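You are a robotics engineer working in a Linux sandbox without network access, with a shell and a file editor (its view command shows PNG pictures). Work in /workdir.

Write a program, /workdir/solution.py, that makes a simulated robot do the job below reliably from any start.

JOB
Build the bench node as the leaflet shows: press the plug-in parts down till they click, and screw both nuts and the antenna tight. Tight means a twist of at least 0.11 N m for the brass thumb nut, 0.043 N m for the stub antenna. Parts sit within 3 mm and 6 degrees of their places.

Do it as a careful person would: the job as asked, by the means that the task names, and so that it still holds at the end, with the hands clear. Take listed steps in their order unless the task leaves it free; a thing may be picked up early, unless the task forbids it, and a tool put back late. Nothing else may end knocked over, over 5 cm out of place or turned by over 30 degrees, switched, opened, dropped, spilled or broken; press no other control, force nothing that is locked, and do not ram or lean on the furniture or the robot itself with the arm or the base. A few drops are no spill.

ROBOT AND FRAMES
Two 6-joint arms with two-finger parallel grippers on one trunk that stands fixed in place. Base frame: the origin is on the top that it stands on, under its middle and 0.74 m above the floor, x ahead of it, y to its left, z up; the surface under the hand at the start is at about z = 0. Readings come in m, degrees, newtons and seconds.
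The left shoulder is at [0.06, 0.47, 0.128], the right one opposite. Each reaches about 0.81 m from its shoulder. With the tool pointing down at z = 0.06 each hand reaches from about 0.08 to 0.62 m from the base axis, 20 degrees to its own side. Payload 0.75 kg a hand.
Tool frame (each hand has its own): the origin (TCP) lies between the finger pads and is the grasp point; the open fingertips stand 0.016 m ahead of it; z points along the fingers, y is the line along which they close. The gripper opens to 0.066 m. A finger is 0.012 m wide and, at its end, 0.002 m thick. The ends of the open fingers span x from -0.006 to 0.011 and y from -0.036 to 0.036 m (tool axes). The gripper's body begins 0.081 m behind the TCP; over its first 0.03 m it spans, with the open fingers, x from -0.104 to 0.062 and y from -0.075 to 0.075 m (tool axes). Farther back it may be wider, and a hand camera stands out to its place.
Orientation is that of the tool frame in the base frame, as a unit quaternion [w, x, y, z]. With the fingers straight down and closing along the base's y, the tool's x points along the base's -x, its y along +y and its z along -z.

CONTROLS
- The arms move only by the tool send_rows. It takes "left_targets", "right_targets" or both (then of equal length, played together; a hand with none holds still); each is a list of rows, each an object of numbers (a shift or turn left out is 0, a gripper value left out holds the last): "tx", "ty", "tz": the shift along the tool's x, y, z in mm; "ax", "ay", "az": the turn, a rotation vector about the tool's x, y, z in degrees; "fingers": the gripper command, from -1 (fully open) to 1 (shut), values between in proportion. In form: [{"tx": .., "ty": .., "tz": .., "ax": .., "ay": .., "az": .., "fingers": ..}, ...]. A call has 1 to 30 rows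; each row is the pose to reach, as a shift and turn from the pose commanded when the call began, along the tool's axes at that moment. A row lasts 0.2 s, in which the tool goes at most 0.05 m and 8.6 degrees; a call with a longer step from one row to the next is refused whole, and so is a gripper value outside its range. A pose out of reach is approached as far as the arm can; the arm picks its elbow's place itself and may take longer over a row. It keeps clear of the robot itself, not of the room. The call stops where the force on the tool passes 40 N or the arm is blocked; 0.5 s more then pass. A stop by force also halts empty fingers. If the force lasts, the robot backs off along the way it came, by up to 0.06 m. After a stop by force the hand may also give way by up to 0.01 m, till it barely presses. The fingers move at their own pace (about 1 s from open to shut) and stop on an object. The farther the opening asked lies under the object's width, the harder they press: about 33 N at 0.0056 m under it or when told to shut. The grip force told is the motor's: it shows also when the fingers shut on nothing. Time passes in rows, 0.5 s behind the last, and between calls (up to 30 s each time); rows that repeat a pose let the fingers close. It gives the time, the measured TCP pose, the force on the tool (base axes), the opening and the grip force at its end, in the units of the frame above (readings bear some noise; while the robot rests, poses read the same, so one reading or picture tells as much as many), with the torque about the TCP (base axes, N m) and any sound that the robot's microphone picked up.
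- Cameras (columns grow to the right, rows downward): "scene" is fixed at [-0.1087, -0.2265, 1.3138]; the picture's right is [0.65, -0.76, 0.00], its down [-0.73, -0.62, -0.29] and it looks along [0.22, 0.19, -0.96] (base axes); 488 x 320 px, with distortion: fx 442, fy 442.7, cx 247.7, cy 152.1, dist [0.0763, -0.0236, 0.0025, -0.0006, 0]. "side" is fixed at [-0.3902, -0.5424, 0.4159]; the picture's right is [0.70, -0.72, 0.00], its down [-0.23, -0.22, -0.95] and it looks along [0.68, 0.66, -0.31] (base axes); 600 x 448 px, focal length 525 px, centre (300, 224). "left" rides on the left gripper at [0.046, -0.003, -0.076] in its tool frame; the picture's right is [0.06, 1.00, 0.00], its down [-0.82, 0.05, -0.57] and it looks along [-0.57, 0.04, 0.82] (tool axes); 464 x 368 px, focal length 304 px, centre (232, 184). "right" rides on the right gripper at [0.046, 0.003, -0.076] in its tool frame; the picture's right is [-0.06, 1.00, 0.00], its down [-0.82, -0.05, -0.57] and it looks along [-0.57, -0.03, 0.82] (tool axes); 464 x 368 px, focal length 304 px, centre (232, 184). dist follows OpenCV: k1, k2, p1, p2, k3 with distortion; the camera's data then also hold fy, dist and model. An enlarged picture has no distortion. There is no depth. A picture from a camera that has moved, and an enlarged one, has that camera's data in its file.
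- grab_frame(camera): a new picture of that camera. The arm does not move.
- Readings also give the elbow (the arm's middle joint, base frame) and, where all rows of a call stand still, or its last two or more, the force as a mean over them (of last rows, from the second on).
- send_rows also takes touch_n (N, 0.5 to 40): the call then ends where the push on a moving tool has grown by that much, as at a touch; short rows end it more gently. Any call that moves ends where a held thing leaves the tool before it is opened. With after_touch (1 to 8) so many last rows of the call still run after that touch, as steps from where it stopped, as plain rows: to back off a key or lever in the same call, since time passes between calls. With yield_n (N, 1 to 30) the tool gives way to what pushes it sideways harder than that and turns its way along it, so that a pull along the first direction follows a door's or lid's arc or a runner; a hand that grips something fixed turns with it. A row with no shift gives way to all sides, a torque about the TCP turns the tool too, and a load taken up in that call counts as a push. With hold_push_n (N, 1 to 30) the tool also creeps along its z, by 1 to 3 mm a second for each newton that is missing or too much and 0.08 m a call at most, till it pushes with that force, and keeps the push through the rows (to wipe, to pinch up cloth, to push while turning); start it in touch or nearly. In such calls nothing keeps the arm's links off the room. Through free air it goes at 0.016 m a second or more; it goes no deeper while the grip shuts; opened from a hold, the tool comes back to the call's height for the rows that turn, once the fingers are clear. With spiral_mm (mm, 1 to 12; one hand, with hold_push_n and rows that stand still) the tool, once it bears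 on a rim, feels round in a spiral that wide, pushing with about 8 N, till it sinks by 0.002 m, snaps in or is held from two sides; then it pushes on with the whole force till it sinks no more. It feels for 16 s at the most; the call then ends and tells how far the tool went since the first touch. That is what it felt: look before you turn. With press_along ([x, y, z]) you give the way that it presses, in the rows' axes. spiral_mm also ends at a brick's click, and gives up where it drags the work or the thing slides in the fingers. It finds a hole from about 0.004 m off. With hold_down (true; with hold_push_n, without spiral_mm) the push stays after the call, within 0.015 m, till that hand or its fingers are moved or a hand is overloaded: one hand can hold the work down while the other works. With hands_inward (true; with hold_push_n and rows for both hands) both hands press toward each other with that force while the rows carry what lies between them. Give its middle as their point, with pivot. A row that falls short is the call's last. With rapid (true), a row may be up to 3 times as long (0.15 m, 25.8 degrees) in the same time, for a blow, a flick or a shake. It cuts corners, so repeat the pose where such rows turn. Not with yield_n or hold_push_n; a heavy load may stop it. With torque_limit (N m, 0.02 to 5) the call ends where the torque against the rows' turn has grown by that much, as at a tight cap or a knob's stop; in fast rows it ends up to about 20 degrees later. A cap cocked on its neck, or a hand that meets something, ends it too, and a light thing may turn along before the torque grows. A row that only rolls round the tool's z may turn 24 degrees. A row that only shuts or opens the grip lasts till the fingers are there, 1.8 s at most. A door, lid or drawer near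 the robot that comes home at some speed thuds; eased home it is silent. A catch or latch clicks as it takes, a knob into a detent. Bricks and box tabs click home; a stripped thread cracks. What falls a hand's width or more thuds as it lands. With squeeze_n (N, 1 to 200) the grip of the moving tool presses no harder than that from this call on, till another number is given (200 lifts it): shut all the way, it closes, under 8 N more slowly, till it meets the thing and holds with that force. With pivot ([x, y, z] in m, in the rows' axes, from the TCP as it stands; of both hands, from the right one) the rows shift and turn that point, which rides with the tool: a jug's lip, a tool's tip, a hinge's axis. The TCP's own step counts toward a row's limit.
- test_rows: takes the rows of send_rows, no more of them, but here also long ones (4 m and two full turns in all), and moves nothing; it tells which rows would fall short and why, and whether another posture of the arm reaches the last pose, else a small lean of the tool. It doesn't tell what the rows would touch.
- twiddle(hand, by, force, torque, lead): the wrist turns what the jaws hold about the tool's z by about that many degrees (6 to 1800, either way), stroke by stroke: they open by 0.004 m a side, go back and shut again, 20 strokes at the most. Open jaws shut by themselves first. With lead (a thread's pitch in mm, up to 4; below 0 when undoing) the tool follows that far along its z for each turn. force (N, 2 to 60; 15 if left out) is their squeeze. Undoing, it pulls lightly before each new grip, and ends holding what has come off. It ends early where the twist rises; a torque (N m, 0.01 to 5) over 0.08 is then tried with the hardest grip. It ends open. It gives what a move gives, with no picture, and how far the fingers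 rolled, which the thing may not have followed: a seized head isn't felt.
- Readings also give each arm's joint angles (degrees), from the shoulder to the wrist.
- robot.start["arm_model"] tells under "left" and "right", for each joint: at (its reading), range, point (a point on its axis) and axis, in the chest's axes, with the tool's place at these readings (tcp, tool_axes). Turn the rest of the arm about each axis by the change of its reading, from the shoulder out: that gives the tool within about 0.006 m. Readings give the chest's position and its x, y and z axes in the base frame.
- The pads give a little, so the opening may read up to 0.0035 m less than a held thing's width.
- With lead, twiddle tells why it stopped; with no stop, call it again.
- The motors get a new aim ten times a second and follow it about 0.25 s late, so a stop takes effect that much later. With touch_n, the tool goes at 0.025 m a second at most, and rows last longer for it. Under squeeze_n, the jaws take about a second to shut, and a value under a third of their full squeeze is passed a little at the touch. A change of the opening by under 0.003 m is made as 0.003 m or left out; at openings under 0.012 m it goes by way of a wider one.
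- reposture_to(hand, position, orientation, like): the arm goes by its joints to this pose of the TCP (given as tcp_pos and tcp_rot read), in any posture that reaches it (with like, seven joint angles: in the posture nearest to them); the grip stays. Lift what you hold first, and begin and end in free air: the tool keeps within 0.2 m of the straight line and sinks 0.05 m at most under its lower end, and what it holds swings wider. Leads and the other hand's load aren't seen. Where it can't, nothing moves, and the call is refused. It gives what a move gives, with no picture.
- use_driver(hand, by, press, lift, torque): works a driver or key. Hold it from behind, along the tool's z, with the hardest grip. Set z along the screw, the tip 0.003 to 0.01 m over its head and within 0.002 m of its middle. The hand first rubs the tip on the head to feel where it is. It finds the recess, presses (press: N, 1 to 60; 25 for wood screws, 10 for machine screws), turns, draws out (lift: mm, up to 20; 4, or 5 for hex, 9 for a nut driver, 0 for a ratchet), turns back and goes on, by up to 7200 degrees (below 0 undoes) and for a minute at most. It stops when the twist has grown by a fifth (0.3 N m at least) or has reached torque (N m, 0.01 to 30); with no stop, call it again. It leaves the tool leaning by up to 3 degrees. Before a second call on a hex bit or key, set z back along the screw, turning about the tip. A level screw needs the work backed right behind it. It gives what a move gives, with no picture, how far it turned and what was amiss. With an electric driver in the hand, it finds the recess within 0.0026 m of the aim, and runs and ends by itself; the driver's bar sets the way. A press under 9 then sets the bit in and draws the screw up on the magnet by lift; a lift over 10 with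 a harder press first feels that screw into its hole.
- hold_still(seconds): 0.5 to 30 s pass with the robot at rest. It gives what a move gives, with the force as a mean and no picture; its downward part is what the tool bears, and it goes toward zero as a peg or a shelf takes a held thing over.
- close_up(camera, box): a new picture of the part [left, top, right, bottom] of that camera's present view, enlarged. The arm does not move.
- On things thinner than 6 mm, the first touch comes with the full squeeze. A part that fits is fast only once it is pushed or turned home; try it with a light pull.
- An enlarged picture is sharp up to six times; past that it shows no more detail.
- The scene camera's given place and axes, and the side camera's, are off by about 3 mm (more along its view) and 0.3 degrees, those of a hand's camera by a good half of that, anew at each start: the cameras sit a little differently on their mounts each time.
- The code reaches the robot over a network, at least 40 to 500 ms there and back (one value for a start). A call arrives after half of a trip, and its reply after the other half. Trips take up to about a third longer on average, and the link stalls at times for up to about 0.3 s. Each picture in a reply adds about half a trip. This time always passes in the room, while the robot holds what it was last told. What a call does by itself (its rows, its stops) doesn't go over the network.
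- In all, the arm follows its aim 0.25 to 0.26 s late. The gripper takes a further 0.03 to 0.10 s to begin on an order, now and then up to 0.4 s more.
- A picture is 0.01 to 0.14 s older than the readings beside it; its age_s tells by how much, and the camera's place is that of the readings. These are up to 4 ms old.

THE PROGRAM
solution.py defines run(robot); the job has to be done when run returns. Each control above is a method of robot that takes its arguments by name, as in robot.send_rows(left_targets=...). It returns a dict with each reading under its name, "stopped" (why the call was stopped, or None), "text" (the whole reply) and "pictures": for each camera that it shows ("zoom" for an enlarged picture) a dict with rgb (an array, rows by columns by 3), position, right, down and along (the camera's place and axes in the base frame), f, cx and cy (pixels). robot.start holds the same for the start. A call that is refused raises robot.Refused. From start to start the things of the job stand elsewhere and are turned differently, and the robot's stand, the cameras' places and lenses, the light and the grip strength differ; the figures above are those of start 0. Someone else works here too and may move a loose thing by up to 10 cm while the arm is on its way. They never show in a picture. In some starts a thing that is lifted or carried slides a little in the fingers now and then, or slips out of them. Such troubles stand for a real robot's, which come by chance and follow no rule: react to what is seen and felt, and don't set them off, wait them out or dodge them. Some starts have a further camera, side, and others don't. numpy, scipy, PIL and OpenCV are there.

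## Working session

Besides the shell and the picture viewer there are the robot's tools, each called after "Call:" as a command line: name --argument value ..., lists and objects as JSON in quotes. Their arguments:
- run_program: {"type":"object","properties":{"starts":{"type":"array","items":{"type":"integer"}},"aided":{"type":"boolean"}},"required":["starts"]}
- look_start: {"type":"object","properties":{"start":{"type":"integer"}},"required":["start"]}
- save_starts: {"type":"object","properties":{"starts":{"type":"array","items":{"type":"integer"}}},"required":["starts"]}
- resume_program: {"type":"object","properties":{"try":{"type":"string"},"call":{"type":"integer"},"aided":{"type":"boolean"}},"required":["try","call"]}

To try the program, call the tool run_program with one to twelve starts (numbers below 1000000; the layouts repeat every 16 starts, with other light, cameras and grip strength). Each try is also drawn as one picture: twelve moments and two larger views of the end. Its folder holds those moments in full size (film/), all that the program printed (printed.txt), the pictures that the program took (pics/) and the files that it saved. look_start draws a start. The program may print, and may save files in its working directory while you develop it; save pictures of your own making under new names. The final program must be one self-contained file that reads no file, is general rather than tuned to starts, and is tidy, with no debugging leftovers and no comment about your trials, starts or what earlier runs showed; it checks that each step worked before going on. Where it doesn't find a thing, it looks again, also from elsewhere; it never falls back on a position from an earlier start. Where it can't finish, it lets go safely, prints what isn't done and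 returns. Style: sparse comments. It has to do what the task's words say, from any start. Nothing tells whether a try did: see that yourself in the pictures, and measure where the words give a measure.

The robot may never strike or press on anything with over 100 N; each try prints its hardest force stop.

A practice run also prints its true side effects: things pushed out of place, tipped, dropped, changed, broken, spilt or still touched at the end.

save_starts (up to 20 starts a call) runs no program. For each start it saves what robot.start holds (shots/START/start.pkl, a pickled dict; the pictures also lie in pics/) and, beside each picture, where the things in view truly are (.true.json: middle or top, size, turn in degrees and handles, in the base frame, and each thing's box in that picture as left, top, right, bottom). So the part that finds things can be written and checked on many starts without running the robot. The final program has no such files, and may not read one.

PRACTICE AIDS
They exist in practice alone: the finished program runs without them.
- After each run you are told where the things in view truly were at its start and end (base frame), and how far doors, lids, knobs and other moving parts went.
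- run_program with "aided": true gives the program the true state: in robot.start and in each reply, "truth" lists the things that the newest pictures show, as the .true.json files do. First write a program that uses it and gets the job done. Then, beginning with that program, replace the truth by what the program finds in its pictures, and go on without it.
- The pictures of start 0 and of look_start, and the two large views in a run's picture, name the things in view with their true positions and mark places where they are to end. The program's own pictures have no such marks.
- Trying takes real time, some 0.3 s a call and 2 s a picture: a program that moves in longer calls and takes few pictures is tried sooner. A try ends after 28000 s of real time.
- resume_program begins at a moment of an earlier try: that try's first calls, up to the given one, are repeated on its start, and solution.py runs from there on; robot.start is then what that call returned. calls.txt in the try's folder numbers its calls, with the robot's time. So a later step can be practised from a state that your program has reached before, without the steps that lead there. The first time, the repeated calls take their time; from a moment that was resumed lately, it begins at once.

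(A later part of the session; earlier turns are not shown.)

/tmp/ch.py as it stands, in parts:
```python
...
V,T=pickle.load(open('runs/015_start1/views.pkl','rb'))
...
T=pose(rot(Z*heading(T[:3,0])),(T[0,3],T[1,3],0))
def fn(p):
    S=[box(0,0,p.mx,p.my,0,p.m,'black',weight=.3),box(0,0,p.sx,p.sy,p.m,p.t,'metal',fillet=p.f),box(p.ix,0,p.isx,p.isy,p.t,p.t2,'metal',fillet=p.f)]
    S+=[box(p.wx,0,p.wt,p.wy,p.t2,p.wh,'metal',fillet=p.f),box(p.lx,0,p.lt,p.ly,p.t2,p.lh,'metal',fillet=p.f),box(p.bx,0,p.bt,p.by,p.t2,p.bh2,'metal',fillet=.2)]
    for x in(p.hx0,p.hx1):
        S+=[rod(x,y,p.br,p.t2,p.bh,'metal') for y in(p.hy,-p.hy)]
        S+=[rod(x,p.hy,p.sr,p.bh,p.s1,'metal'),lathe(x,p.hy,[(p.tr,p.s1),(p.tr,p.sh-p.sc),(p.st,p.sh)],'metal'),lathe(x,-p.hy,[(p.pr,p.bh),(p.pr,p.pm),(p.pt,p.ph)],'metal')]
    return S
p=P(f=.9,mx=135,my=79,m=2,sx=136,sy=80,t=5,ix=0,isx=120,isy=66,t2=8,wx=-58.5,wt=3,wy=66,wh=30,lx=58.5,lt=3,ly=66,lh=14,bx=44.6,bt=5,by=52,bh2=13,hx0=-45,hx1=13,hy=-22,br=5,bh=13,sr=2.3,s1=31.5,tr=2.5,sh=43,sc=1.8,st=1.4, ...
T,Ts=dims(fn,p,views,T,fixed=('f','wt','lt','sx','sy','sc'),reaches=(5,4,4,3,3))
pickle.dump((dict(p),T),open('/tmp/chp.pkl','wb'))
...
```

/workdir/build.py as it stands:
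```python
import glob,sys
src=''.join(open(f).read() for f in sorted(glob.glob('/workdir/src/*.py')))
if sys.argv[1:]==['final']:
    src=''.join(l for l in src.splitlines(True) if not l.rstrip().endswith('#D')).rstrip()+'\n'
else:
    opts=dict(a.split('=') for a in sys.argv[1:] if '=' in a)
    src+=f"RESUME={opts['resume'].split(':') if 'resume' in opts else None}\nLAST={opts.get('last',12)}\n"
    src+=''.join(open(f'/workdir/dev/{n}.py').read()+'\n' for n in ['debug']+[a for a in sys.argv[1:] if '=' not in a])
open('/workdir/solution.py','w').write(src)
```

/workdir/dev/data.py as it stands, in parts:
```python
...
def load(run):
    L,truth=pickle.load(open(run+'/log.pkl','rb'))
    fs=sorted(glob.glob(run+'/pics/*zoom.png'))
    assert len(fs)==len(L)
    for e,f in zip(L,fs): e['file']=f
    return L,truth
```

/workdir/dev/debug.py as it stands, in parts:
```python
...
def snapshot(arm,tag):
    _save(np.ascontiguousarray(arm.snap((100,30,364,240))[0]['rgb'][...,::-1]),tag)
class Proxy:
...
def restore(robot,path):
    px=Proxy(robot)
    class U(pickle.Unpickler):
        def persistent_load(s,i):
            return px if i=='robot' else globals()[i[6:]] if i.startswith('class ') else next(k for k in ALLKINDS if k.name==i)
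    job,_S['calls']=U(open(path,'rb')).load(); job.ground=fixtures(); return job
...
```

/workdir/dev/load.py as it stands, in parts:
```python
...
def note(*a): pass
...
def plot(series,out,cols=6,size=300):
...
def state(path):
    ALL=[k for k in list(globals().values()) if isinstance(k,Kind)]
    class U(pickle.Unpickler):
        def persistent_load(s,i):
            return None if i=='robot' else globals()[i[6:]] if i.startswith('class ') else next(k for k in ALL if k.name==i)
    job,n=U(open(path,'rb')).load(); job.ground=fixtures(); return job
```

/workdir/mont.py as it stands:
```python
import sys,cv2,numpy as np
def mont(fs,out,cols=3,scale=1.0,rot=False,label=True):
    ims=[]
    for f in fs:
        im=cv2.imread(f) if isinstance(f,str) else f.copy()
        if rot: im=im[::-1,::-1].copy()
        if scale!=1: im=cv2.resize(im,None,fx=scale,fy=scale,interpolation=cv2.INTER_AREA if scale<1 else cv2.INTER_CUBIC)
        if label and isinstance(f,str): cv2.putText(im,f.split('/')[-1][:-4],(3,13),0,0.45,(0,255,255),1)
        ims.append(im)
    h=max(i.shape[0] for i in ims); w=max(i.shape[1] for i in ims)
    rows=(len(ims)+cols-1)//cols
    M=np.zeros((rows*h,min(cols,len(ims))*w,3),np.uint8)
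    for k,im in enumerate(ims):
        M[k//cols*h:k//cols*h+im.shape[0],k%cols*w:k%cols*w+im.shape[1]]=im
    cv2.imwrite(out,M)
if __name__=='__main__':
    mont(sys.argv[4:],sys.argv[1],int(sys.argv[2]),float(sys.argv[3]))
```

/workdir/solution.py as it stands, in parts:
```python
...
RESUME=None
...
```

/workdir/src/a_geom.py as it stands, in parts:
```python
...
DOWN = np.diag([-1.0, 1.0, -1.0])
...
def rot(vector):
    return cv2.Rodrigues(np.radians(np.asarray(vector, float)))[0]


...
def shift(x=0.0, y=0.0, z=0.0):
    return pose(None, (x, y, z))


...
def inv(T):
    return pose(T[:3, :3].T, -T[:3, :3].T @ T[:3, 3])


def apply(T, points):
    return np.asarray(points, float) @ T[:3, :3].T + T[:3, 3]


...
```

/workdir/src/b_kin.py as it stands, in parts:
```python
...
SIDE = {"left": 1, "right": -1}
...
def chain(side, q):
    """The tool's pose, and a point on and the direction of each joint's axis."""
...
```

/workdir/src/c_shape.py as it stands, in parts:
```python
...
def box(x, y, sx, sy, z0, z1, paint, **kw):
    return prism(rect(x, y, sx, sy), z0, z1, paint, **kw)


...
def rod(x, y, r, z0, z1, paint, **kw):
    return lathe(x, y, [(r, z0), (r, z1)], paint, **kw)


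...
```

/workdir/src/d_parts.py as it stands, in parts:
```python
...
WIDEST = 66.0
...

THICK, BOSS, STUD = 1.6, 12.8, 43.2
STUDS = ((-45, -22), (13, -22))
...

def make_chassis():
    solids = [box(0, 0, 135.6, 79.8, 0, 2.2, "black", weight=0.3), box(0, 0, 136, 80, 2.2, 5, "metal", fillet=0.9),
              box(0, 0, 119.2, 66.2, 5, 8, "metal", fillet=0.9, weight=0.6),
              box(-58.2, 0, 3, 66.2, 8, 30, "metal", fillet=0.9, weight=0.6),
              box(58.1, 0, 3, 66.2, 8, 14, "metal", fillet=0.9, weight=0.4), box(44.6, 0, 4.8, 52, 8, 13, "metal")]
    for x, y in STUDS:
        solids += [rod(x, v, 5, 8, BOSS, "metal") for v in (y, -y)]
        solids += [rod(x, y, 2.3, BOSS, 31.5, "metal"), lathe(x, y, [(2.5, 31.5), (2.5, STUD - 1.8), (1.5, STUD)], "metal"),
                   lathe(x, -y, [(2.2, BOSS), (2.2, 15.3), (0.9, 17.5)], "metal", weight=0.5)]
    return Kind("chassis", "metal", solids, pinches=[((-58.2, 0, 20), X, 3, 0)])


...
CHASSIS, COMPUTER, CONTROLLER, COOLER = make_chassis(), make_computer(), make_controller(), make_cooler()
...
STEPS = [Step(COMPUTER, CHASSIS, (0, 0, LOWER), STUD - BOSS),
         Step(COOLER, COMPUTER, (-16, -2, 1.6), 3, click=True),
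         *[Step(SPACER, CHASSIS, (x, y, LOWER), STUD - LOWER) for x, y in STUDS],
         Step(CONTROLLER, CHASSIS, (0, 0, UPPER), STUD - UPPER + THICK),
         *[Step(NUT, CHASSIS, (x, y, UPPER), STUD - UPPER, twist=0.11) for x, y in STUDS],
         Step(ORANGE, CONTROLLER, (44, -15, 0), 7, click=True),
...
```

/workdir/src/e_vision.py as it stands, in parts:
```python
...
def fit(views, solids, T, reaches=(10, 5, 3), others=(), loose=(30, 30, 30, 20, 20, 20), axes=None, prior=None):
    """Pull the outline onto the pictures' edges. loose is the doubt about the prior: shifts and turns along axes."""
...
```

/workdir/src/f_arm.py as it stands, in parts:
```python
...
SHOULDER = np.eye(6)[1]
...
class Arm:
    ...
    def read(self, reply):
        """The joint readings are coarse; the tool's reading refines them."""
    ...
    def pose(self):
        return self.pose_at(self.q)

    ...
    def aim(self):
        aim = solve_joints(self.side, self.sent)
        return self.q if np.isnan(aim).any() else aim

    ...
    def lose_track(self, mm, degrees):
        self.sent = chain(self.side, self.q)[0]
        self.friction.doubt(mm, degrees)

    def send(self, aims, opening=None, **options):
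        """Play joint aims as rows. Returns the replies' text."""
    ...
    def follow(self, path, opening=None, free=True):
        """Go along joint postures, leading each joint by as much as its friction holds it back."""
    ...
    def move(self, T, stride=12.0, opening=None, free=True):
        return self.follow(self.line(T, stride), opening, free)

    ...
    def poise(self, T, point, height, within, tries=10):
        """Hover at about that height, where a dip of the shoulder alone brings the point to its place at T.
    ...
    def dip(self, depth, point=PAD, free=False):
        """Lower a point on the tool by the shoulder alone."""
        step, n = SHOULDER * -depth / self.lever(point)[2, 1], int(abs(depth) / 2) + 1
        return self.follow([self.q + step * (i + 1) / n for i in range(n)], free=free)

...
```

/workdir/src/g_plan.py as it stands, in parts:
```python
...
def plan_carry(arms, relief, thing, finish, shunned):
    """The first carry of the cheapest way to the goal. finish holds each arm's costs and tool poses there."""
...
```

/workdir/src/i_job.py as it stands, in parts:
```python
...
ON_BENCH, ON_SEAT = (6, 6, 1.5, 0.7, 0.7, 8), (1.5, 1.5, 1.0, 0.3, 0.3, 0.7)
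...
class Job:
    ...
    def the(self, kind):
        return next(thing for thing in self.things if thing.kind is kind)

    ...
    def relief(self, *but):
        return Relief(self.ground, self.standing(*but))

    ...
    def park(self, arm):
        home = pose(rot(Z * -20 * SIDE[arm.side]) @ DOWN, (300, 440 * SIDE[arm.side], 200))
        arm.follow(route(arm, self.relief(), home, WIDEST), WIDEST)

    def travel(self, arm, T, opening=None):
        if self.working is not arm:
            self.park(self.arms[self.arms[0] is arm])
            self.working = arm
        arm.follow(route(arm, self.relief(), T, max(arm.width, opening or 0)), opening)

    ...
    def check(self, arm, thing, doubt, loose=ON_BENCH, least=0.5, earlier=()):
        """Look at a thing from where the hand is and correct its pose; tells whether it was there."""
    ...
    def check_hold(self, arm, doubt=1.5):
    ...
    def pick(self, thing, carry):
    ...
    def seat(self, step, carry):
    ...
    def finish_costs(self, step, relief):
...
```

```bash
cd /workdir && python3 - <<'E'
exec(open('/workdir/dev/load.py').read())
D=pickle.load(open('runs/015_start1/data.pkl','rb'))
for i,d in enumerate(D):
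    if d['tag']=='dither':
        print('dither', d['aims'][-1]-D[0]['aims'][-1], 'res',d['aims'][-1]-d['q'], 'after zeros',D[i+5]['q']-d['q'])
d0=D[5]
for d in D[6:17]+D[23:34]: print(d['tag'], d['aims'][-1]-d['q'], d['force'])
print(D[0]['q'])
E
grep -E "^(17[0-9]|21[0-6]) " runs/016_start5/trace.txt | sed 's/ st .*//' | cut -c1-170
```

```text
dither [0. 0. 0. 0. 0. 0.] res [-0.17 -1.17  0.16  0.4   0.   -0.25] after zeros [ 0.01 -0.07  0.11  0.01 -0.02  0.  ]
dither [ 0.16 -1.19  0.45 -0.46  0.31  0.07] res [-0.13 -1.27  0.13  0.35 -0.08  0.  ] after zeros [-0.   -0.06  0.04 -0.    0.02 -0.  ]
dither [-0.09 -0.36  0.17 -0.25 -0.12 -0.01] res [-0.06 -1.13  0.16  0.25 -0.    0.  ] after zeros [ 0.01 -0.03 -0.02  0.01 -0.02  0.  ]
dither [-0.15 -1.51  0.67 -0.33  0.12  0.33] res [-0.08 -1.2  -0.08  0.28  0.01 -0.14] after zeros [ 0.06 -0.05 -0.02 -0.03 -0.05 -0.01]
dither [ 0.22 -0.5   0.44 -0.34 -0.11  0.33] res [-0.08 -1.18  0.2   0.28 -0.08  0.17] after zeros [ 0.05 -0.01  0.02 -0.02 -0.07  0.09]
dither [ 0.   -1.84  0.53 -0.09  0.21  0.3 ] res [ 0.03 -1.32  0.2   0.34  0.13 -0.07] after zeros [ 0.02 -0.07  0.1   0.01 -0.02  0.  ]
j2 0.5 [-0.18 -0.6   0.06  0.4   0.02 -0.26] [0.5 1.9 1.2]
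j2 0.5 [-0.17 -0.11  0.04  0.22  0.   -0.27] [-2.2 -3.2  0.4]
j2 0.5 [-0.17 -0.    0.07  0.22  0.02 -0.17] [-0.1 -1.3  1.7]
j2 0.3 [-0.17  0.    0.02  0.23  0.05 -0.16] [-0.9 -1.3  1.2]
j2 0.3 [-0.17  0.03  0.02  0.25  0.05 -0.16] [-1.2 -1.6  2. ]
j2 -1.5 [-0.17 -1.49  0.06  0.23 -0.   -0.16] [-0.6 -0.7 -1. ]
j2 -1.5 [-0.2  -2.47  0.09  0.21 -0.09 -0.17] [ 1.   2.3 -1.8]
j2 -0.5 [-0.18 -2.38  0.07  0.22 -0.07 -0.17] [ 2.2  3.5 -1. ]
j2 -0.3 [-0.19 -2.23  0.06  0.23 -0.07 -0.17] [ 1.4  3.5 -0.8]
j2 2.8 [-0.17 -0.08  0.05  0.22  0.01 -0.17] [-1.2 -2.4 -0.1]
j2 0.3 [-0.17 -0.24  0.09  0.21 -0.04 -0.2 ] [-2.1 -2.8  0.2]
j2 0.5 [-0.11 -0.7   0.09  0.33 -0.05 -0.02] [-1.7 -2.6 -0.6]
j2 0.5 [-0.1  -0.2   0.09  0.16  0.01 -0.01] [-0.3 -0.3  1. ]
j2 0.5 [-0.11 -0.12  0.12  0.25  0.03 -0.02] [-0.8 -2.7 -0.7]
j2 0.3 [-0.1   0.04  0.05  0.26  0.15 -0.02] [-0.2 -0.3  2.1]
j2 0.3 [-0.1   0.01  0.03  0.27  0.16  0.01] [-0.7 -2.8 -0.2]
j2 -1.5 [-0.11 -1.52  0.1   0.25 -0.07  0.01] [ 0.6 -1.9 -1. ]
j2 -1.5 [-0.13 -2.23  0.11  0.26 -0.06 -0.02] [2.6 5.9 0.4]
j2 -0.5 [-0.12 -2.22  0.07  0.27  0.   -0.02] [2.2 4.4 0.2]
j2 -0.3 [-0.11 -2.48  0.12  0.27 -0.05 -0.02] [-0.2  2.7 -2.3]
j2 2.8 [-0.12 -0.02  0.12  0.26 -0.05  0.01] [-0.5 -2.9  0. ]
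j2 0.3 [-0.09 -0.01  0.09  0.27  0.12  0.02] [-0.1 -1.3  0.2]
[64.29 18.88 86.11 -0.78 76.31 24.5 ]
172 r d [ 0.1   0.46 -0.3   0.    0.    0.  ] way [ 1  1 -1  0  0  0] err [ 0.04 -0.31  0.31 -0.03 -0.26 -0.  ] mm [-0.3  -0.14  1.13]
173 r d [-0.03  0.18 -0.08  0.    0.    0.  ] way [ 0  1 -1  0  0  0] err [ 0.03 -0.16  0.07  0.   -0.02  0.  ] mm [-0.3  -0.01  1.05]
175 r d [0.   0.45 0.   0.   0.   0.  ] way [0 1 0 0 0 0] err [ 0.01 -0.15 -0.1  -0.01 -0.21  0.08] mm [0.32 1.45 1.82]
176 r d [0.   0.45 0.   0.   0.   0.  ] way [0 1 0 0 0 0] err [ 0.   -0.41 -0.09  0.    0.08  0.  ] mm [0.17 0.66 4.1 ]
177 r d [0.   0.45 0.   0.   0.   0.  ] way [0 1 0 0 0 0] err [ 0.   -0.45 -0.01  0.   -0.01  0.  ] mm [0.16 0.64 4.01]
211 r d [-0.04  0.26 -0.16  0.    0.    0.  ] way [-1  1 -1  0  0  0] err [ 0.06  0.01  0.09 -0.22  0.02  0.  ] mm [ 0.04 -0.69 -0.56]
212 r d [ 0.04  0.   -0.11  0.    0.    0.  ] way [ 1  0 -1  0  0  0] err [-0.04  0.1  -0.05 -0.    0.05 -0.  ] mm [ 0.29 -0.12 -0.53]
214 r d [0.   0.51 0.   0.   0.   0.  ] way [0 1 0 0 0 0] err [ 0.04 -0.48 -0.04 -0.14 -0.28  0.1 ] mm [0.75 1.79 3.98]
215 r d [0.   0.51 0.   0.   0.   0.  ] way [0 1 0 0 0 0] err [ 0.02 -0.51  0.   -0.04 -0.09  0.01] mm [0.28 0.97 3.99]
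216 r d [0.   0.51 0.   0.   0.   0.  ] way [0 1 0 0 0 0] err [ 0.   -0.51 -0.01  0.   -0.01  0.  ] mm [0.21 0.73 4.02]
```

```bash
cd /workdir/runs/016_start5/dbg; python3 ../../../mont.py /tmp/a.png 4 1 0{50,52,53,55,67,68,70}*.jpg 114*.jpg; cd /workdir; python3 - <<'E'
import re
s=open('/tmp/ch.py').read()
s=s.replace("fixed=('f','wt','lt','sx','sy','sc')","fixed=('f','wt','lt','sc')").replace("f=.9","f=.7").replace("reaches=(5,4,4,3,3)","reaches=(5,4,4,3,3,3,3)")
s+='''
for S in (CHASSIS.solids,fn(p)):
  R=np.array([fit([v],S,T,(5,3,3),loose=(5,5,5,.3,.3,3)).T[:3,3]-T[:3,3] for v in views if v.tag=='all']); print(R.mean(0),R.std(0),R[:,2])
'''
open('/tmp/ch.py','w').write(s)
E
python3 /tmp/ch.py | tail -3
```

```text
support 0.72 mx=134.37? my=78.82 m=2.11 sx=135.00 sy=79.09 t=5.31 ix=0.14 isx=117.55 isy=65.71 t2=8.22 wx=-57.32 wy=65.90 wh=30.15 lx=57.56 ly=65.88? lh=14.14 bx=44.57 bt=4.82 by=51.61? bh2=13.11 hx0=-44.82 hx1=13.16 hy=-21.95 br=4.94 bh=12.92 sr=2.24 s1=31.57? tr=2.49 sh=43.40 st=1.46 pr=2.19 pm=15.49? pt=0.91 ph=17.65 [255.76 -96.12  -0.  ]
[-0.25 -0.23 -0.81] [0.44 0.64 0.75] [-0.04 -0.36 -0.4  -0.65 -1.64  0.09 -0.33  0.17 -0.81  0.39 -0.63 -1.98 -1.18 -1.74 -1.51 -2.25 -0.68 -1.09]
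[-0.05 -0.12 -0.08] [0.27 0.27 0.58] [ 0.26  0.29  0.11  0.36 -0.07  0.08  0.31 -0.07  0.56  0.58  0.62 -1.24 -0.81 -1.1  -0.62 -0.91  0.19  0.03]
```

View /tmp/a.png

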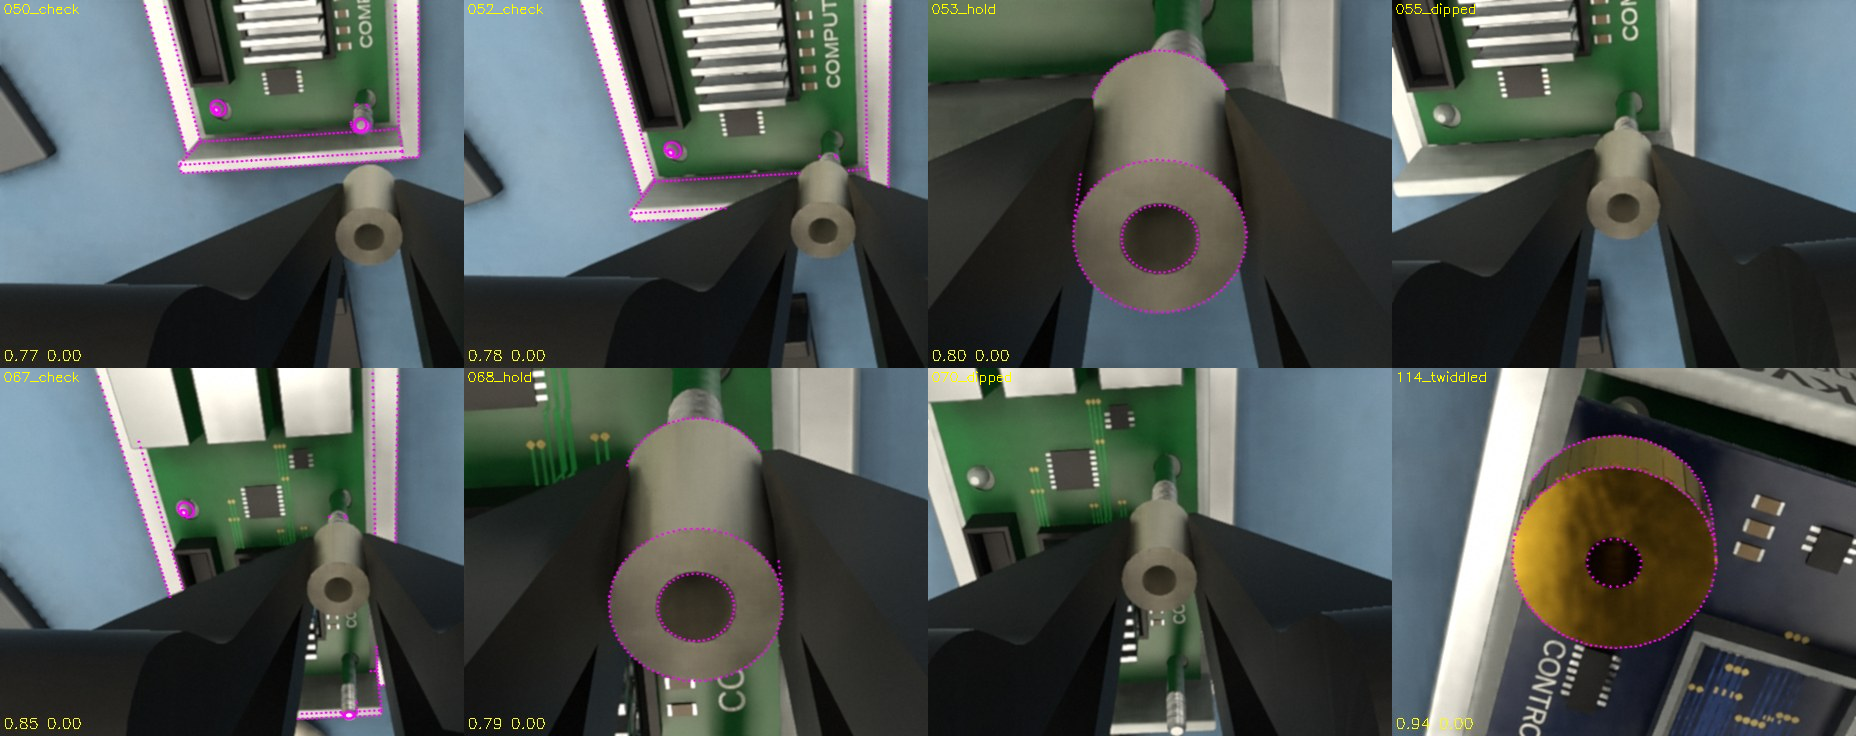

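```bash
cd /workdir && python3 - <<'E'
s=open('src/d_parts.py').read()
a=s.index('def make_chassis'); b=s.index('    for x, y in STUDS:\n        solids += [rod(x, v')
s=s[:a]+'''def make_chassis():
    solids = [box(0, 0, 134.6, 78.8, 0, 2.1, "black", weight=0.3), box(0, 0, 135, 79.1, 2.1, 5.2, "metal", fillet=0.7),
              box(0, 0, 117.7, 65.7, 5.2, 8.2, "metal", fillet=0.7, weight=0.5),
              box(-57.5, 0, 3, 65.9, 8.2, 30.1, "metal", fillet=0.7, weight=0.5),
              box(57.4, 0, 3, 65.9, 8.2, 14.1, "metal", fillet=0.7, weight=0.4), box(44.5, 0, 4.8, 51.7, 8.2, 13.1, "metal")]
'''+s[b:]
s=s.replace("1.6, 12.8, 43.2","1.6, 13.0, 43.4").replace("((-58.2, 0, 20), X, 3, 0)","((-57.5, 0, 20), X, 3, 0)")
open('src/d_parts.py','w').write(s)
E
cat > dev/x7.py <<'E'
exec(open('/workdir/dev/aided.py').read().split('def run(')[0])
def run(robot):
  try:
    job=restore(robot,f'/workdir/runs/{RESUME[0]}/state_{RESUME[1]}.pkl'); step=STEPS[int(RESUME[1])]
    thing=next(t for t in job.things if t.kind is step.kind and not t.seated); relief=job.relief(thing)
    carry=plan_carry(job.arms,relief,thing,job.finish_costs(step,relief),[]); job.pick(thing,carry)
    arm,base=carry.arm,job.the(step.base)
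    turned=inv(base.T@step.seat)@carry.last@inv(carry.grip.G)@inv(arm.symmetry)
    tool=lambda h,x=0,y=0: base.T@step.seat@shift(x,y,h)@turned@inv(arm.hold)
    sunk=lambda: apply(inv(base.T@step.seat),apply(arm.pose@arm.hold@inv(turned),(0,0,0)))-Z*step.depth
    job.travel(arm,tool(step.depth+22)); job.check(arm,job.the(COMPUTER),3,(4,4,3,.3,.3,1))
    foot=apply(arm.hold@inv(turned),(0,0,0))
    for x,y,F,W in ((0,0,6,3),(2,0,6,3),(0,2,6,3),(-2,0,6,4),(0,-2,4,4),(1.5,1.5,10,4),(-2,2,10,5),(0,0,3,3)):
        arm.move(tool(step.depth+6),6); job.check_hold(arm,1.5); job.check(arm,job.the(COMPUTER),1.5,ON_SEAT)
        arm.poise(tool(step.depth,x,y),foot,2.5,0.5); note('hover',x,y,F,W,sunk(),arm.force)
        for _ in range(2): arm.dip(3,foot); note('dip',sunk(),arm.force)
        if sunk()[2]>-2.5:
            t=arm.reply['time']
            arm.read(job.robot.send_rows(**{arm.side+'_targets':[{}]*2},hold_push_n=F,spiral_mm=W,press_along=[float(v) for v in arm.pose[:3,:3].T@-Z]))
            note('spiral',sunk(),arm.force,arm.reply['time']-t); arm.lose_track(4,0.5); snapshot(arm,'spiral')
        for h in np.arange(sunk()[2]+4,4,5): arm.move(tool(step.depth+h),3,free=False)
  except Exception: note(traceback.format_exc())
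E
python3 build.py x7 resume=016_start5:2; grep checkpoint runs/016_start5/log.txt | head -4; head -3 runs/016_start5/calls.txt; sed -n 150,153p runs/016_start5/calls.txt
```

```text
[53 151s c5] checkpoint 0 call 53
[104 211s c5] checkpoint 1 call 104
[151 267s c6] checkpoint 2 call 151
[191 316s c7] checkpoint 3 call 191
1 2.9 s send_rows
2 5.1 s send_rows
3 5.2 s grab_frame
150 266.0 s close_up
151 267.3 s hold_still
152 271.8 s send_rows
153 275.6 s send_rows
```

Call:
resume_program --try "016_start5" --call 151

```text
start 5: the program ran to its end; ended at 459 s after 117 calls; force stops 0; side effects: nd spacer0 is still touched; picture: runs/017_start5/film.png
truly, at the start (base frame, m): node chassis middle [0.221, -0.033, 0.021], turned -95.0 degrees; computer board middle [0.246, 0.118, 0.031], turned -92.0 degrees; controller board middle [0.395, 0.267, 0.008], turned -143.0 degrees; nylon spacer middle [0.169, -0.284, 0.01], turned -69.0 degrees; nylon spacer middle [0.155, -0.186, 0.01], turned 134.0 degrees; chip cooler middle [0.285, 0.307, 0.008], turned -8.0 degrees; brass thumb nut middle [0.24, -0.216, 0.008], turned 167.0 degrees; brass thumb nut middle [0.364, -0.213, 0.008], turned -118.0 degrees; four-pole plug middle [0.103, -0.062, 0.006], turned -56.0 degrees; three-pole plug middle [0.415, -0.004, 0.006], turned -157.0 degrees; radio module middle [0.121, -0.149, 0.01], turned 87.0 degrees; clip-in fan middle [0.105, 0.022, 0.01], turned -176.0 degrees; stub antenna middle [0.354, -0.152, 0.033], turned 98.0 degrees; locking bar middle [0.315, 0.43, 0.006], turned -90.0 degrees; purple fuse carrier middle [0.331, 0.57, 0.013], turned -99.0 degrees; knurled nut middle [0.235, 0.446, 0.019], turned 90.0 degrees
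truly, at the end (base frame, m): node chassis middle [0.225, -0.031, 0.021], turned -102.0 degrees; computer board middle [0.224, -0.031, 0.022], turned -101.0 degrees; controller board middle [0.395, 0.267, 0.008], turned -143.0 degrees; nylon spacer middle [0.201, 0.015, 0.059], turned -28.0 degrees; nylon spacer middle [0.155, -0.186, 0.01], turned 134.0 degrees; chip cooler middle [0.226, -0.014, 0.024], turned 79.0 degrees; brass thumb nut middle [0.24, -0.216, 0.008], turned 167.0 degrees; brass thumb nut middle [0.364, -0.213, 0.008], turned -118.0 degrees; four-pole plug middle [0.103, -0.062, 0.006], turned -56.0 degrees; three-pole plug middle [0.415, -0.004, 0.006], turned -157.0 degrees; radio module middle [0.121, -0.149, 0.01], turned 87.0 degrees; clip-in fan middle [0.105, 0.022, 0.01], turned -176.0 degrees; stub antenna middle [0.354, -0.152, 0.033], turned 98.0 degrees; board rest middle [0.246, 0.124, 0.011], turned -92.0 degrees; peg block middle [0.344, -0.074, 0.008], turned -82.0 degrees; board rest middle [0.335, 0.13, 0.011], turned -90.0 degrees
```

```bash
cd /workdir; d=$(ls -td runs/* | head -1); echo $d; grep -v -E "poise|pick miss" $d/log.txt | sed 's/ sup / /; s/ len [0-9]*//; s/ c[0-9]*\]/]/' | cut -c1-260
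```

```text
runs/017_start5
[151 267s] plan spacer right final True cost 0.14 0.03 lean 0.00 0.28 w 12
[154 276s] #1 check spacer 0.96 d [ 2.98 -1.16  1.06] [ 0.1  -0.35 -0.31]
[156 278s] #2 check spacer 0.95 d [ 0.15  0.04 -0.76] [-0.04  0.03 -0.04]
[160 284s] gripped spacer 10.20 12 29.30 force [ 0.   -1.18  1.51] moved [0.62 0.53 0.74]
[162 286s] #3 hold spacer 0.80 d [ 0.13 -0.   -0.  ] [-0.03 -0.02 -0.05]
[164 291s] #4 check computer board 0.79 d [ 0.53 -0.16  0.95] [-0.14 -0.21  0.07]
[166 292s] #5 hold spacer 0.79 d [ 0.05 -0.01 -0.  ] [ 0.04  0.04 -0.05]
[167 292s] #6 check computer board 0.78 d [0.28 0.12 0.42] [-0.08 -0.14 -0.07]
[170 297s] hover 0 0 6 3 [-0.05  0.31  3.29] [2.1 8.5 0.6]
[171 298s] dip [ 0.39 -0.25 -0.96] [-0.1 -1.3  3.4]
[172 300s] dip [ 1.05 -0.2  -5.18] [ 0.7 -1.9  1.3]
[176 304s] #7 hold spacer 0.79 d [-0.02  0.01  0.01] [-0.03 -0.   -0.04]
[177 304s] #8 check computer board 0.79 d [-0.39 -0.21 -0.52] [-0.13 -0.04  0.15]
[180 308s] hover 2 0 6 3 [0.97 0.23 3.78] [3.4 7.4 0.1]
[181 309s] dip [1.77 0.98 0.11] [-1.1 -1.9  3.2]
[182 310s] dip [ 1.43  1.04 -0.28] [-0.2  2.4  5. ]
[183 326s]   reply send_rows the right tool went since the first touch: [0.0084, -0.0092, -0.0003]
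[183 326s] spiral [  9.59   9.93 -28.4 ] [-1.96  0.69  7.49] 15.90
[192 339s] #10 hold spacer 0.76 d [ 0.07  0.02 -0.38] [-0.09 -0.32  0.  ]
[193 339s] #11 check computer board 0.22 d [-0.66 -1.62  2.13] [ 0.09 -0.04  0.4 ]
[194 342s] hover 0 2 6 3 [-0.3   1.67  2.09] [-1.1 -7.3 -1.9]
[195 343s] dip [-0.93  0.7  -0.23] [-2.5 -7.1  0.2]
[196 344s] dip [-1.83  0.29 -0.78] [-0.8  0.2  1.3]
[197 355s]   reply send_rows the right tool went since the first touch: [0.0042, -0.0093, 0.0]
[197 355s] spiral [ 6.43  5.44 -3.46] [-1.59 -0.58  8.17] 10.60
[201 358s] #13 hold spacer 0.80 d [-0.01 -0.03 -0.02] [ 0.19 -0.04  0.02]
[202 358s] #14 check computer board 0.23 d [-0.69 -0.38 -0.29] [ 0.01  0.03 -0.88]
[204 361s] hover -2 0 6 4 [-2.79 -0.28  2.32] [1.1 2.8 2.1]
[205 363s] dip [-1.76 -0.5  -2.91] [-1.2 -2.4  1.2]
[206 364s] dip [-1.18 -0.51 -7.31] [-0.8 -2.6  0. ]
[210 368s] #15 hold spacer 0.80 d [ 0.    0.01 -0.02] [-0.03 -0.03  0.01]
[211 368s] #16 check computer board 0.22 d [-0.39 -0.51 -0.18] [-0.   -0.03 -0.17]
[216 375s] hover 0 -2 4 4 [ 0.14 -1.99  2.15] [ 1.9  8.6 -1. ]
[217 376s] dip [ 1.44 -2.92 -1.12] [-2.  -4.9  0.5]
[218 377s] dip [ 1.44 -2.84 -2.78] [-0.8 -2.1  1.4]
[221 380s] #17 hold spacer 0.77 d [ 0.01  0.   -0.  ] [-0.01  0.03  0.02]
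[222 380s] #18 check computer board 0.21 d [ 0.06 -0.39 -0.54] [-0.06  0.02  0.27]
[225 384s] hover 1.50 1.50 10 4 [1.21 1.18 3.55] [-1.7 -3.8  0.4]
[226 385s] dip [1.63 1.93 0.82] [-2.4 -5.1  0. ]
[227 386s] dip [ 1.99  2.26 -1.37] [-1.8 -5.  -0.4]
[228 397s]   reply send_rows the right tool went since the first touch: [0.0092, -0.0114, -0.0109] | stopped in row 2 (right hand): it sank and bears again, or is held from two sides; the commanded pose is now the measured one
[228 397s] spiral [ 11.34  12.67 -14.22] [-0.67  0.84  9.72] 10.90
[234 403s] #20 hold spacer 0.78 d [-0.01 -0.02  0.01] [ 0.13 -0.05 -0.  ]
[235 403s] #21 check computer board 0.21 d [-0.15  0.3   1.35] [ 0.04 -0.02  0.2 ]
[242 412s] hover -2 2 10 5 [-2.95  2.15  4.04] [-2.  -6.5 -0.4]
[243 414s] dip [-4.51  2.69  3.95] [0.3 0.4 2.2]
[244 415s] dip [-4.36  2.74  3.6 ] [0.5 0.5 1.5]
[245 428s]   reply send_rows the right tool went since the first touch: [-0.0111, 0.0039, -0.0266] | stopped in row 2 (right hand): it sank and bears again, or is held from two sides; the commanded pose is now the measured one
[245 428s] spiral [ -8.36  -8.47 -25.95] [-0.84 -1.03  8.99] 13.40
[254 439s] #23 hold spacer 0.78 d [ 0.04  0.02 -0.07] [0.08 0.02 0.01]
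[255 439s] #24 check computer board 0.21 d [-0.16  0.35  1.25] [ 0.06 -0.01  0.23]
[260 445s] hover 0 0 3 3 [-0.58 -0.41  2.14] [0.4 2.3 2. ]
[261 446s] dip [ 1.17 -0.68 -1.93] [-0.9 -3.2  2.1]
[262 448s] dip [ 1.2  -0.61 -2.25] [-0.4 -0.3  1.9]
[263 453s]   reply send_rows the right tool went since the first touch: [-0.0036, 0.0006, -0.0079] | stopped in row 2 (right hand): it sank and bears again, or is held from two sides; the commanded pose is now the measured one
[263 453s] spiral [ -0.17  -6.12 -18.65] [-1.83  1.32  4.13] 5.60
```

```bash
cd /workdir && cat dev/stiff.py dev/x5.py; ls runs/*/*.pkl | grep -v state_
```

```text
import sys; sys.path.insert(0,'/workdir/dev')
from kinid import *
for run in sorted(glob.glob('/workdir/runs/006_start*')):
    if not os.path.exists(run+'/log.pkl'): continue
    L,t=load(run)
    for h in SIDE:
        E=[];TAU=[];G=[]
        for e in L:
            if e['cam']!=h: continue
            r=e['read']; T=Tread(h,r); q=solve_joints(h,T); qc=solve_joints(h,e['cmd'])
            if np.abs(qc-q).max()>2: continue
            _,P,A=chain(h,q); F=np.array(r[h+'_force']); Mo=np.array(r[h+'_wrist_torque'])
            TAU.append([A[j]@(np.cross((T[:3,3]-P[j])/1000,F)+Mo) for j in range(6)]); E.append(qc-q); G.append(gravity(h,q))
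        E=np.array(E);TAU=np.array(TAU);G=np.array(G)
        out=[]
        for j in range(6):
            A=np.c_[np.radians(E[:,j]),G[:,j],np.ones(len(E))]; c,*_=np.linalg.lstsq(A,TAU[:,j],rcond=None)
            out.append('k%.0f g%.2f c%.2f r%.2f|e%.2f..%.2f'%(-c[0],c[1],c[2],np.std(A@c-TAU[:,j]),*np.percentile(E[:,j],[15,85])))
        print(run[-3:],h,len(E),'  '.join(out))
def run(robot):
    job=Job(Proxy(robot)); rng=np.random.default_rng(1); D=[]
    for a in job.arms: job.park(a)
    def rec(arm,tag,aims):
        e=dict(side=arm.side,tag=tag,aims=np.array(aims),q=arm.q.copy(),t=arm.reply['time'],force=arm.force.copy(),told=arm.told,j=arm.reply[arm.side+'_joint angles'])
        e['cam']=camera_pose(arm.snap((0,0,78,62))[0]); D.append(e); pickle.dump(D,open('data.pkl','wb'))
    try:
        arm=job.arms[int(robot.start['right_tcp_pos'][0]<0.3)]
        job.travel(arm,pose(rot(Z*-40*SIDE[arm.side])@DOWN,(250,80*SIDE[arm.side],130)),WIDEST)
        home=solve_joints(arm.side,arm.sent); aim=home.copy(); rec(arm,'start',[aim]); band=np.array([.25,1.1,.55,.25,.35,.3])
        for d in [1]*16+[-1]*32+[1]*28:
            aim=aim+d*band/7; arm.send([aim]*2); rec(arm,'ramp',[aim])
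        for n in range(30):
            new=home+rng.uniform(-2.5,2.5,6)*band; u=np.arange(1,9)/8
            aims=[aim+(new-aim)*(1-(1-s)**2) for s in u]; aim=new; arm.send(aims); rec(arm,'smooth',aims)
        for tag,wave in(('dither2',[1.4*(-1)**k*(1-k/16) for k in range(16)]+[0]),('dither4',[1.25*(-1)**(k//2)*(1-k/30) for k in range(20)]+[0])):
          for n in range(20):
            aim=home+rng.uniform(-1.5,1.5,6)*band; aims=[aim+w*band for w in wave]; arm.send(aims); rec(arm,tag,aims)
    except Exception: note(traceback.format_exc())
runs/005_start0/log.pkl
runs/005_start1/log.pkl
runs/005_start2/log.pkl
runs/005_start3/log.pkl
runs/006_start11/log.pkl
runs/006_start2/log.pkl
runs/006_start8/log.pkl
runs/007_start0/log.pkl
runs/008_start0/log.pkl
runs/008_start2/log.pkl
runs/009_start0/log.pkl
runs/012_start1/data.pkl
runs/012_start5/data.pkl
runs/013_start1/data.pkl
runs/013_start5/data.pkl
runs/015_start1/data.pkl
runs/015_start1/views.pkl
```

```bash
cd /workdir && cat > dev/x8.py <<'E'
def run(robot):
    job=Job(Proxy(robot)); rng=np.random.default_rng(1); D=[]
    for a in job.arms: job.park(a)
    def rec(arm,tag,goal=None):
        r=arm.reply; h=arm.side
        D.append(dict(side=h,tag=tag,aim=arm.aim.copy(),q=arm.q.copy(),t=r['time'],F=np.array(r[h+'_force']),Fm=arm.force.copy(),M=np.array(r[h+'_wrist_torque']),goal=goal,st=arm.friction.state.copy())); pickle.dump(D,open('data.pkl','wb'))
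    try:
        arm=job.arms[int(robot.start['right_tcp_pos'][0]<0.3)]
        job.travel(arm,pose(rot(Z*-40*SIDE[arm.side])@DOWN,(250,60*SIDE[arm.side],130)),WIDEST)
        home=arm.q.copy()
        for n in range(36):
            goal=home+rng.uniform(-1,1,6)*(.3,.2,.5,.5,.5,.5)-SHOULDER*.8; arm.follow([goal]); rec(arm,'up',goal)
            goal=home+rng.uniform(-1,1,6)*(.2,.1,.3,.3,.3,.3); arm.follow([goal]); rec(arm,'go',goal)
            if n%2: arm.send([arm.aim]*6); rec(arm,'zero')
            for k in range(2): arm.dip(3); rec(arm,f'dip{k}')
    except Exception: note(traceback.format_exc())
E
python3 build.py x8
```

```text
(no output)
```

Call:
run_program --starts '[1,5,8]'

```text
start 1: the program ran to its end; ended at 264 s after 166 calls; force stops 0; side effects: none; picture: runs/018_start1/film.png
truly, at the start (base frame, m): node chassis middle [0.254, -0.097, 0.021], turned 99.0 degrees; computer board middle [0.237, 0.062, 0.031], turned -70.0 degrees; controller board middle [0.11, 0.099, 0.008], turned -74.0 degrees; nylon spacer middle [0.332, 0.217, 0.01], turned -58.0 degrees; nylon spacer middle [0.131, -0.164, 0.01], turned 33.0 degrees; chip cooler middle [0.121, -0.05, 0.008], turned 50.0 degrees; brass thumb nut middle [0.265, -0.236, 0.008], turned 30.0 degrees; brass thumb nut middle [0.174, -0.201, 0.008], turned 111.0 degrees; four-pole plug middle [0.129, -0.12, 0.006], turned -163.0 degrees; three-pole plug middle [0.465, -0.243, 0.006], turned 24.0 degrees; radio module middle [0.169, -0.404, 0.01], turned 99.0 degrees; clip-in fan middle [0.414, 0.038, 0.01], turned -1.0 degrees; stub antenna middle [0.359, -0.26, 0.033], turned 96.0 degrees; board rest middle [0.235, 0.067, 0.011], turned -70.0 degrees; board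 rest middle [0.335, 0.08, 0.011], turned -90.0 degrees; peg block middle [0.351, -0.182, 0.008], turned -84.0 degrees
truly, at the end (base frame, m): node chassis middle [0.254, -0.097, 0.021], turned 99.0 degrees; computer board middle [0.237, 0.062, 0.031], turned -70.0 degrees; controller board middle [0.11, 0.099, 0.008], turned -74.0 degrees; nylon spacer middle [0.332, 0.217, 0.01], turned -58.0 degrees; nylon spacer middle [0.131, -0.164, 0.01], turned 33.0 degrees; chip cooler middle [0.121, -0.05, 0.008], turned 50.0 degrees; brass thumb nut middle [0.265, -0.236, 0.008], turned 30.0 degrees; brass thumb nut middle [0.174, -0.201, 0.008], turned 111.0 degrees; four-pole plug middle [0.129, -0.12, 0.006], turned -163.0 degrees; three-pole plug middle [0.465, -0.243, 0.006], turned 24.0 degrees; radio module middle [0.169, -0.404, 0.01], turned 99.0 degrees; clip-in fan middle [0.414, 0.038, 0.01], turned -1.0 degrees; stub antenna middle [0.359, -0.26, 0.033], turned 96.0 degrees; board rest middle [0.235, 0.067, 0.011], turned -70.0 degrees; knurled nut middle [0.235, 0.444, 0.019], turned 90.0 degrees; knurled nut middle [0.235, 0.396, 0.019], turned 90.0 degrees

start 5: the program ran to its end; ended at 248 s after 166 calls; force stops 0; side effects: none; picture: runs/018_start5/film.png
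truly, at the start (base frame, m): node chassis middle [0.221, -0.033, 0.021], turned -95.0 degrees; computer board middle [0.246, 0.118, 0.031], turned -92.0 degrees; controller board middle [0.395, 0.267, 0.008], turned -143.0 degrees; nylon spacer middle [0.169, -0.284, 0.01], turned -69.0 degrees; nylon spacer middle [0.155, -0.186, 0.01], turned 134.0 degrees; chip cooler middle [0.285, 0.307, 0.008], turned -8.0 degrees; brass thumb nut middle [0.24, -0.216, 0.008], turned 167.0 degrees; brass thumb nut middle [0.364, -0.213, 0.008], turned -118.0 degrees; four-pole plug middle [0.103, -0.062, 0.006], turned -56.0 degrees; three-pole plug middle [0.415, -0.004, 0.006], turned -157.0 degrees; radio module middle [0.121, -0.149, 0.01], turned 87.0 degrees; clip-in fan middle [0.105, 0.022, 0.01], turned -176.0 degrees; stub antenna middle [0.354, -0.152, 0.033], turned 98.0 degrees; locking bar middle [0.315, 0.43, 0.006], turned -90.0 degrees; purple fuse carrier middle [0.331, 0.57, 0.013], turned -99.0 degrees; knurled nut middle [0.235, 0.446, 0.019], turned 90.0 degrees
truly, at the end (base frame, m): node chassis middle [0.221, -0.033, 0.021], turned -95.0 degrees; computer board middle [0.246, 0.118, 0.031], turned -92.0 degrees; controller board middle [0.395, 0.267, 0.008], turned -143.0 degrees; nylon spacer middle [0.169, -0.284, 0.01], turned -69.0 degrees; nylon spacer middle [0.155, -0.186, 0.01], turned 134.0 degrees; chip cooler middle [0.285, 0.307, 0.008], turned -8.0 degrees; brass thumb nut middle [0.24, -0.216, 0.008], turned 167.0 degrees; brass thumb nut middle [0.364, -0.213, 0.008], turned -118.0 degrees; four-pole plug middle [0.103, -0.062, 0.006], turned -56.0 degrees; three-pole plug middle [0.415, -0.004, 0.006], turned -157.0 degrees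; radio module middle [0.121, -0.149, 0.01], turned 87.0 degrees; clip-in fan middle [0.105, 0.022, 0.01], turned -176.0 degrees; stub antenna middle [0.354, -0.152, 0.033], turned 98.0 degrees; board rest middle [0.246, 0.124, 0.011], turned -92.0 degrees; board rest middle [0.335, 0.13, 0.011], turned -90.0 degrees; scrap tray middle [0.27, -0.465, 0.014], turned -90.0 degrees

start 8: the program ran to its end; ended at 250 s after 166 calls; force stops 0; side effects: none; picture: runs/018_start8/film.png
truly, at the start (base frame, m): node chassis middle [0.232, -0.089, 0.021], turned -94.0 degrees; computer board middle [0.251, 0.093, 0.031], turned -85.0 degrees; controller board middle [0.359, 0.206, 0.008], turned -161.0 degrees; nylon spacer middle [0.158, -0.187, 0.01], turned 175.0 degrees; nylon spacer middle [0.245, 0.01, 0.01], turned 45.0 degrees; chip cooler middle [0.081, 0.027, 0.008], turned 176.0 degrees; brass thumb nut middle [0.459, 0.019, 0.008], turned -10.0 degrees; brass thumb nut middle [0.345, -0.267, 0.008], turned -155.0 degrees; four-pole plug middle [0.145, -0.111, 0.006], turned 60.0 degrees; three-pole plug middle [0.063, -0.107, 0.006], turned -170.0 degrees; radio module middle [0.145, -0.064, 0.01], turned -44.0 degrees; clip-in fan middle [0.15, -0.272, 0.01], turned 139.0 degrees; stub antenna middle [0.338, -0.206, 0.033], turned 98.0 degrees; purple fuse carrier middle [0.331, 0.52, 0.013], turned -99.0 degrees; grey fuse carrier middle [0.275, 0.52, 0.013], turned -84.0 degrees; locking bar middle [0.315, 0.38, 0.006], turned -90.0 degrees
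truly, at the end (base frame, m): node chassis middle [0.232, -0.089, 0.021], turned -94.0 degrees; computer board middle [0.251, 0.093, 0.031], turned -85.0 degrees; controller board middle [0.359, 0.206, 0.008], turned -161.0 degrees; nylon spacer middle [0.158, -0.187, 0.01], turned 175.0 degrees; nylon spacer middle [0.245, 0.01, 0.01], turned 45.0 degrees; chip cooler middle [0.081, 0.027, 0.008], turned 176.0 degrees; brass thumb nut middle [0.459, 0.019, 0.008], turned -10.0 degrees; brass thumb nut middle [0.345, -0.267, 0.008], turned -155.0 degrees; four-pole plug middle [0.145, -0.111, 0.006], turned 60.0 degrees; three-pole plug middle [0.063, -0.107, 0.006], turned -170.0 degrees; radio module middle [0.145, -0.064, 0.01], turned -44.0 degrees; clip-in fan middle [0.15, -0.272, 0.01], turned 139.0 degrees; stub antenna middle [0.338, -0.206, 0.033], turned 98.0 degrees; peg block middle [0.327, -0.128, 0.008], turned -82.0 degrees; knurled nut middle [0.235, 0.444, 0.019], turned 90.0 degrees; board rest middle [0.251, 0.099, 0.011], turned -85.0 degrees
```

```bash
cd /workdir && cat > /tmp/an.py <<'E'
exec(open('/workdir/dev/load.py').read())
S=[]
for f in sorted(glob.glob('runs/018_*/data.pkl')):
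    D=pickle.load(open(f,'rb')); h=D[0]['side']
    for d in D:
        T,P,A=chain(h,d['q']); d['tau']=np.array([A[j]@(np.cross((T[:3,3]-P[j])/1000,d['F'])+d['M']) for j in range(6)])
    print(f,h,D[0]['q'],D[-1]['st'][6:])
    E=np.array([d['aim']-d['q'] for d in D]); TAU=np.array([d['tau'] for d in D])
    for j in range(6): S.append((f'j{j+1}',[(E[:,j],TAU[:,j])],((-3,1) if j==1 else (-1,1),(-3,3) if j in(1,2) else (-1,1))))
    for tag,prev in (('zero','go'),('dip0','go'),('dip0','zero'),('dip1','dip0')):
        dq=np.array([b['q']-a['q'] for a,b in zip(D,D[1:]) if b['tag']==tag and a['tag']==prev]); tau=np.array([a['tau'] for a,b in zip(D,D[1:]) if b['tag']==tag and a['tag']==prev])
        print(tag,prev,'mean',dq.mean(0),'sd',dq.std(0),'corr',np.array([np.corrcoef(dq[:,j],tau[:,j])[0,1] for j in range(6)]))
    e=np.array([d['q']-d['goal'] for d in D if d['tag']=='go']); print('go err',e.mean(0),e.std(0))
plot(S,'/tmp/a.png',6,280)
E
python3 /tmp/an.py
```

```text
runs/018_start1/data.pkl right [65.38 20.13 81.3  -0.63 78.37 25.43] [ 0.08 -0.65  0.14  0.22  0.14  0.12  1.47  1.09  1.43  1.12  1.43  1.35]
zero go mean [-0.    0.04  0.04 -0.01 -0.    0.  ] sd [0.02 0.02 0.05 0.01 0.02 0.02] corr [ 0.05 -0.13 -0.96 -0.18 -0.08 -0.27]
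dip0 go mean [-0.01  0.42 -0.05  0.04 -0.04 -0.02] sd [0.04 0.12 0.12 0.19 0.2  0.12] corr [ 0.1   0.36 -0.76 -0.57 -0.1  -0.29]
dip0 zero mean [-0.01  0.39  0.05  0.05 -0.01 -0.05] sd [0.04 0.13 0.06 0.14 0.18 0.15] corr [-0.27 -0.29 -0.31 -0.52 -0.66 -0.47]
dip1 dip0 mean [ 0.    0.38  0.01 -0.01  0.02  0.01] sd [0.05 0.15 0.05 0.04 0.08 0.06] corr [ 0.05  0.55 -0.68 -0.03 -0.06 -0.21]
go err [-0.02  0.01  0.02  0.02 -0.08 -0.03] [0.07 0.12 0.16 0.13 0.15 0.14]
runs/018_start5/data.pkl left [-65.12  19.47  81.9    1.02  78.3  -25.1 ] [-0.05 -0.03 -0.25 -0.21  0.05 -0.    1.49  1.03  1.4   0.93  0.99  1.09]
zero go mean [-0.01  0.04  0.04  0.02 -0.02 -0.01] sd [0.05 0.05 0.06 0.08 0.04 0.07] corr [-0.25 -0.27 -0.87  0.24 -0.08 -0.08]
dip0 go mean [-0.    0.43  0.02 -0.01  0.01 -0.06] sd [0.04 0.12 0.12 0.02 0.1  0.1 ] corr [-0.02 -0.21 -0.69 -0.35 -0.11 -0.08]
dip0 zero mean [ 0.01  0.45  0.03  0.01 -0.01  0.01] sd [0.07 0.09 0.07 0.06 0.1  0.15] corr [ 0.1  -0.29 -0.64 -0.33 -0.41 -0.37]
dip1 dip0 mean [ 0.    0.41  0.01  0.01 -0.    0.  ] sd [0.03 0.09 0.07 0.05 0.09 0.06] corr [-0.34 -0.28 -0.52  0.12  0.01  0.09]
go err [ 0.02  0.01  0.05  0.01 -0.09 -0.01] [0.08 0.12 0.19 0.14 0.17 0.17]
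runs/018_start8/data.pkl right [65.4  20.12 81.11 -0.63 78.58 25.11] [ 0.07 -0.37  0.07  0.16  0.01  0.12  1.51  1.    1.27  0.96  1.01  1.22]
zero go mean [ 0.    0.04  0.03  0.    0.   -0.01] sd [0.03 0.02 0.07 0.03 0.06 0.03] corr [ 0.12  0.32 -0.9  -0.14 -0.08 -0.43]
dip0 go mean [-0.01  0.42 -0.01 -0.02  0.   -0.01] sd [0.06 0.15 0.11 0.09 0.13 0.07] corr [ 0.   -0.15 -0.72 -0.52 -0.41 -0.24]
dip0 zero mean [-0.01  0.4   0.06 -0.04 -0.05  0.04] sd [0.06 0.11 0.11 0.1  0.12 0.15] corr [-0.35  0.1  -0.53  0.06  0.03 -0.26]
dip1 dip0 mean [ 0.    0.4   0.02 -0.01 -0.    0.01] sd [0.05 0.11 0.07 0.05 0.07 0.06] corr [-0.18 -0.02 -0.64  0.05  0.05 -0.03]
go err [-0.02  0.    0.07 -0.02 -0.11 -0.02] [0.09 0.13 0.21 0.13 0.15 0.15]
```

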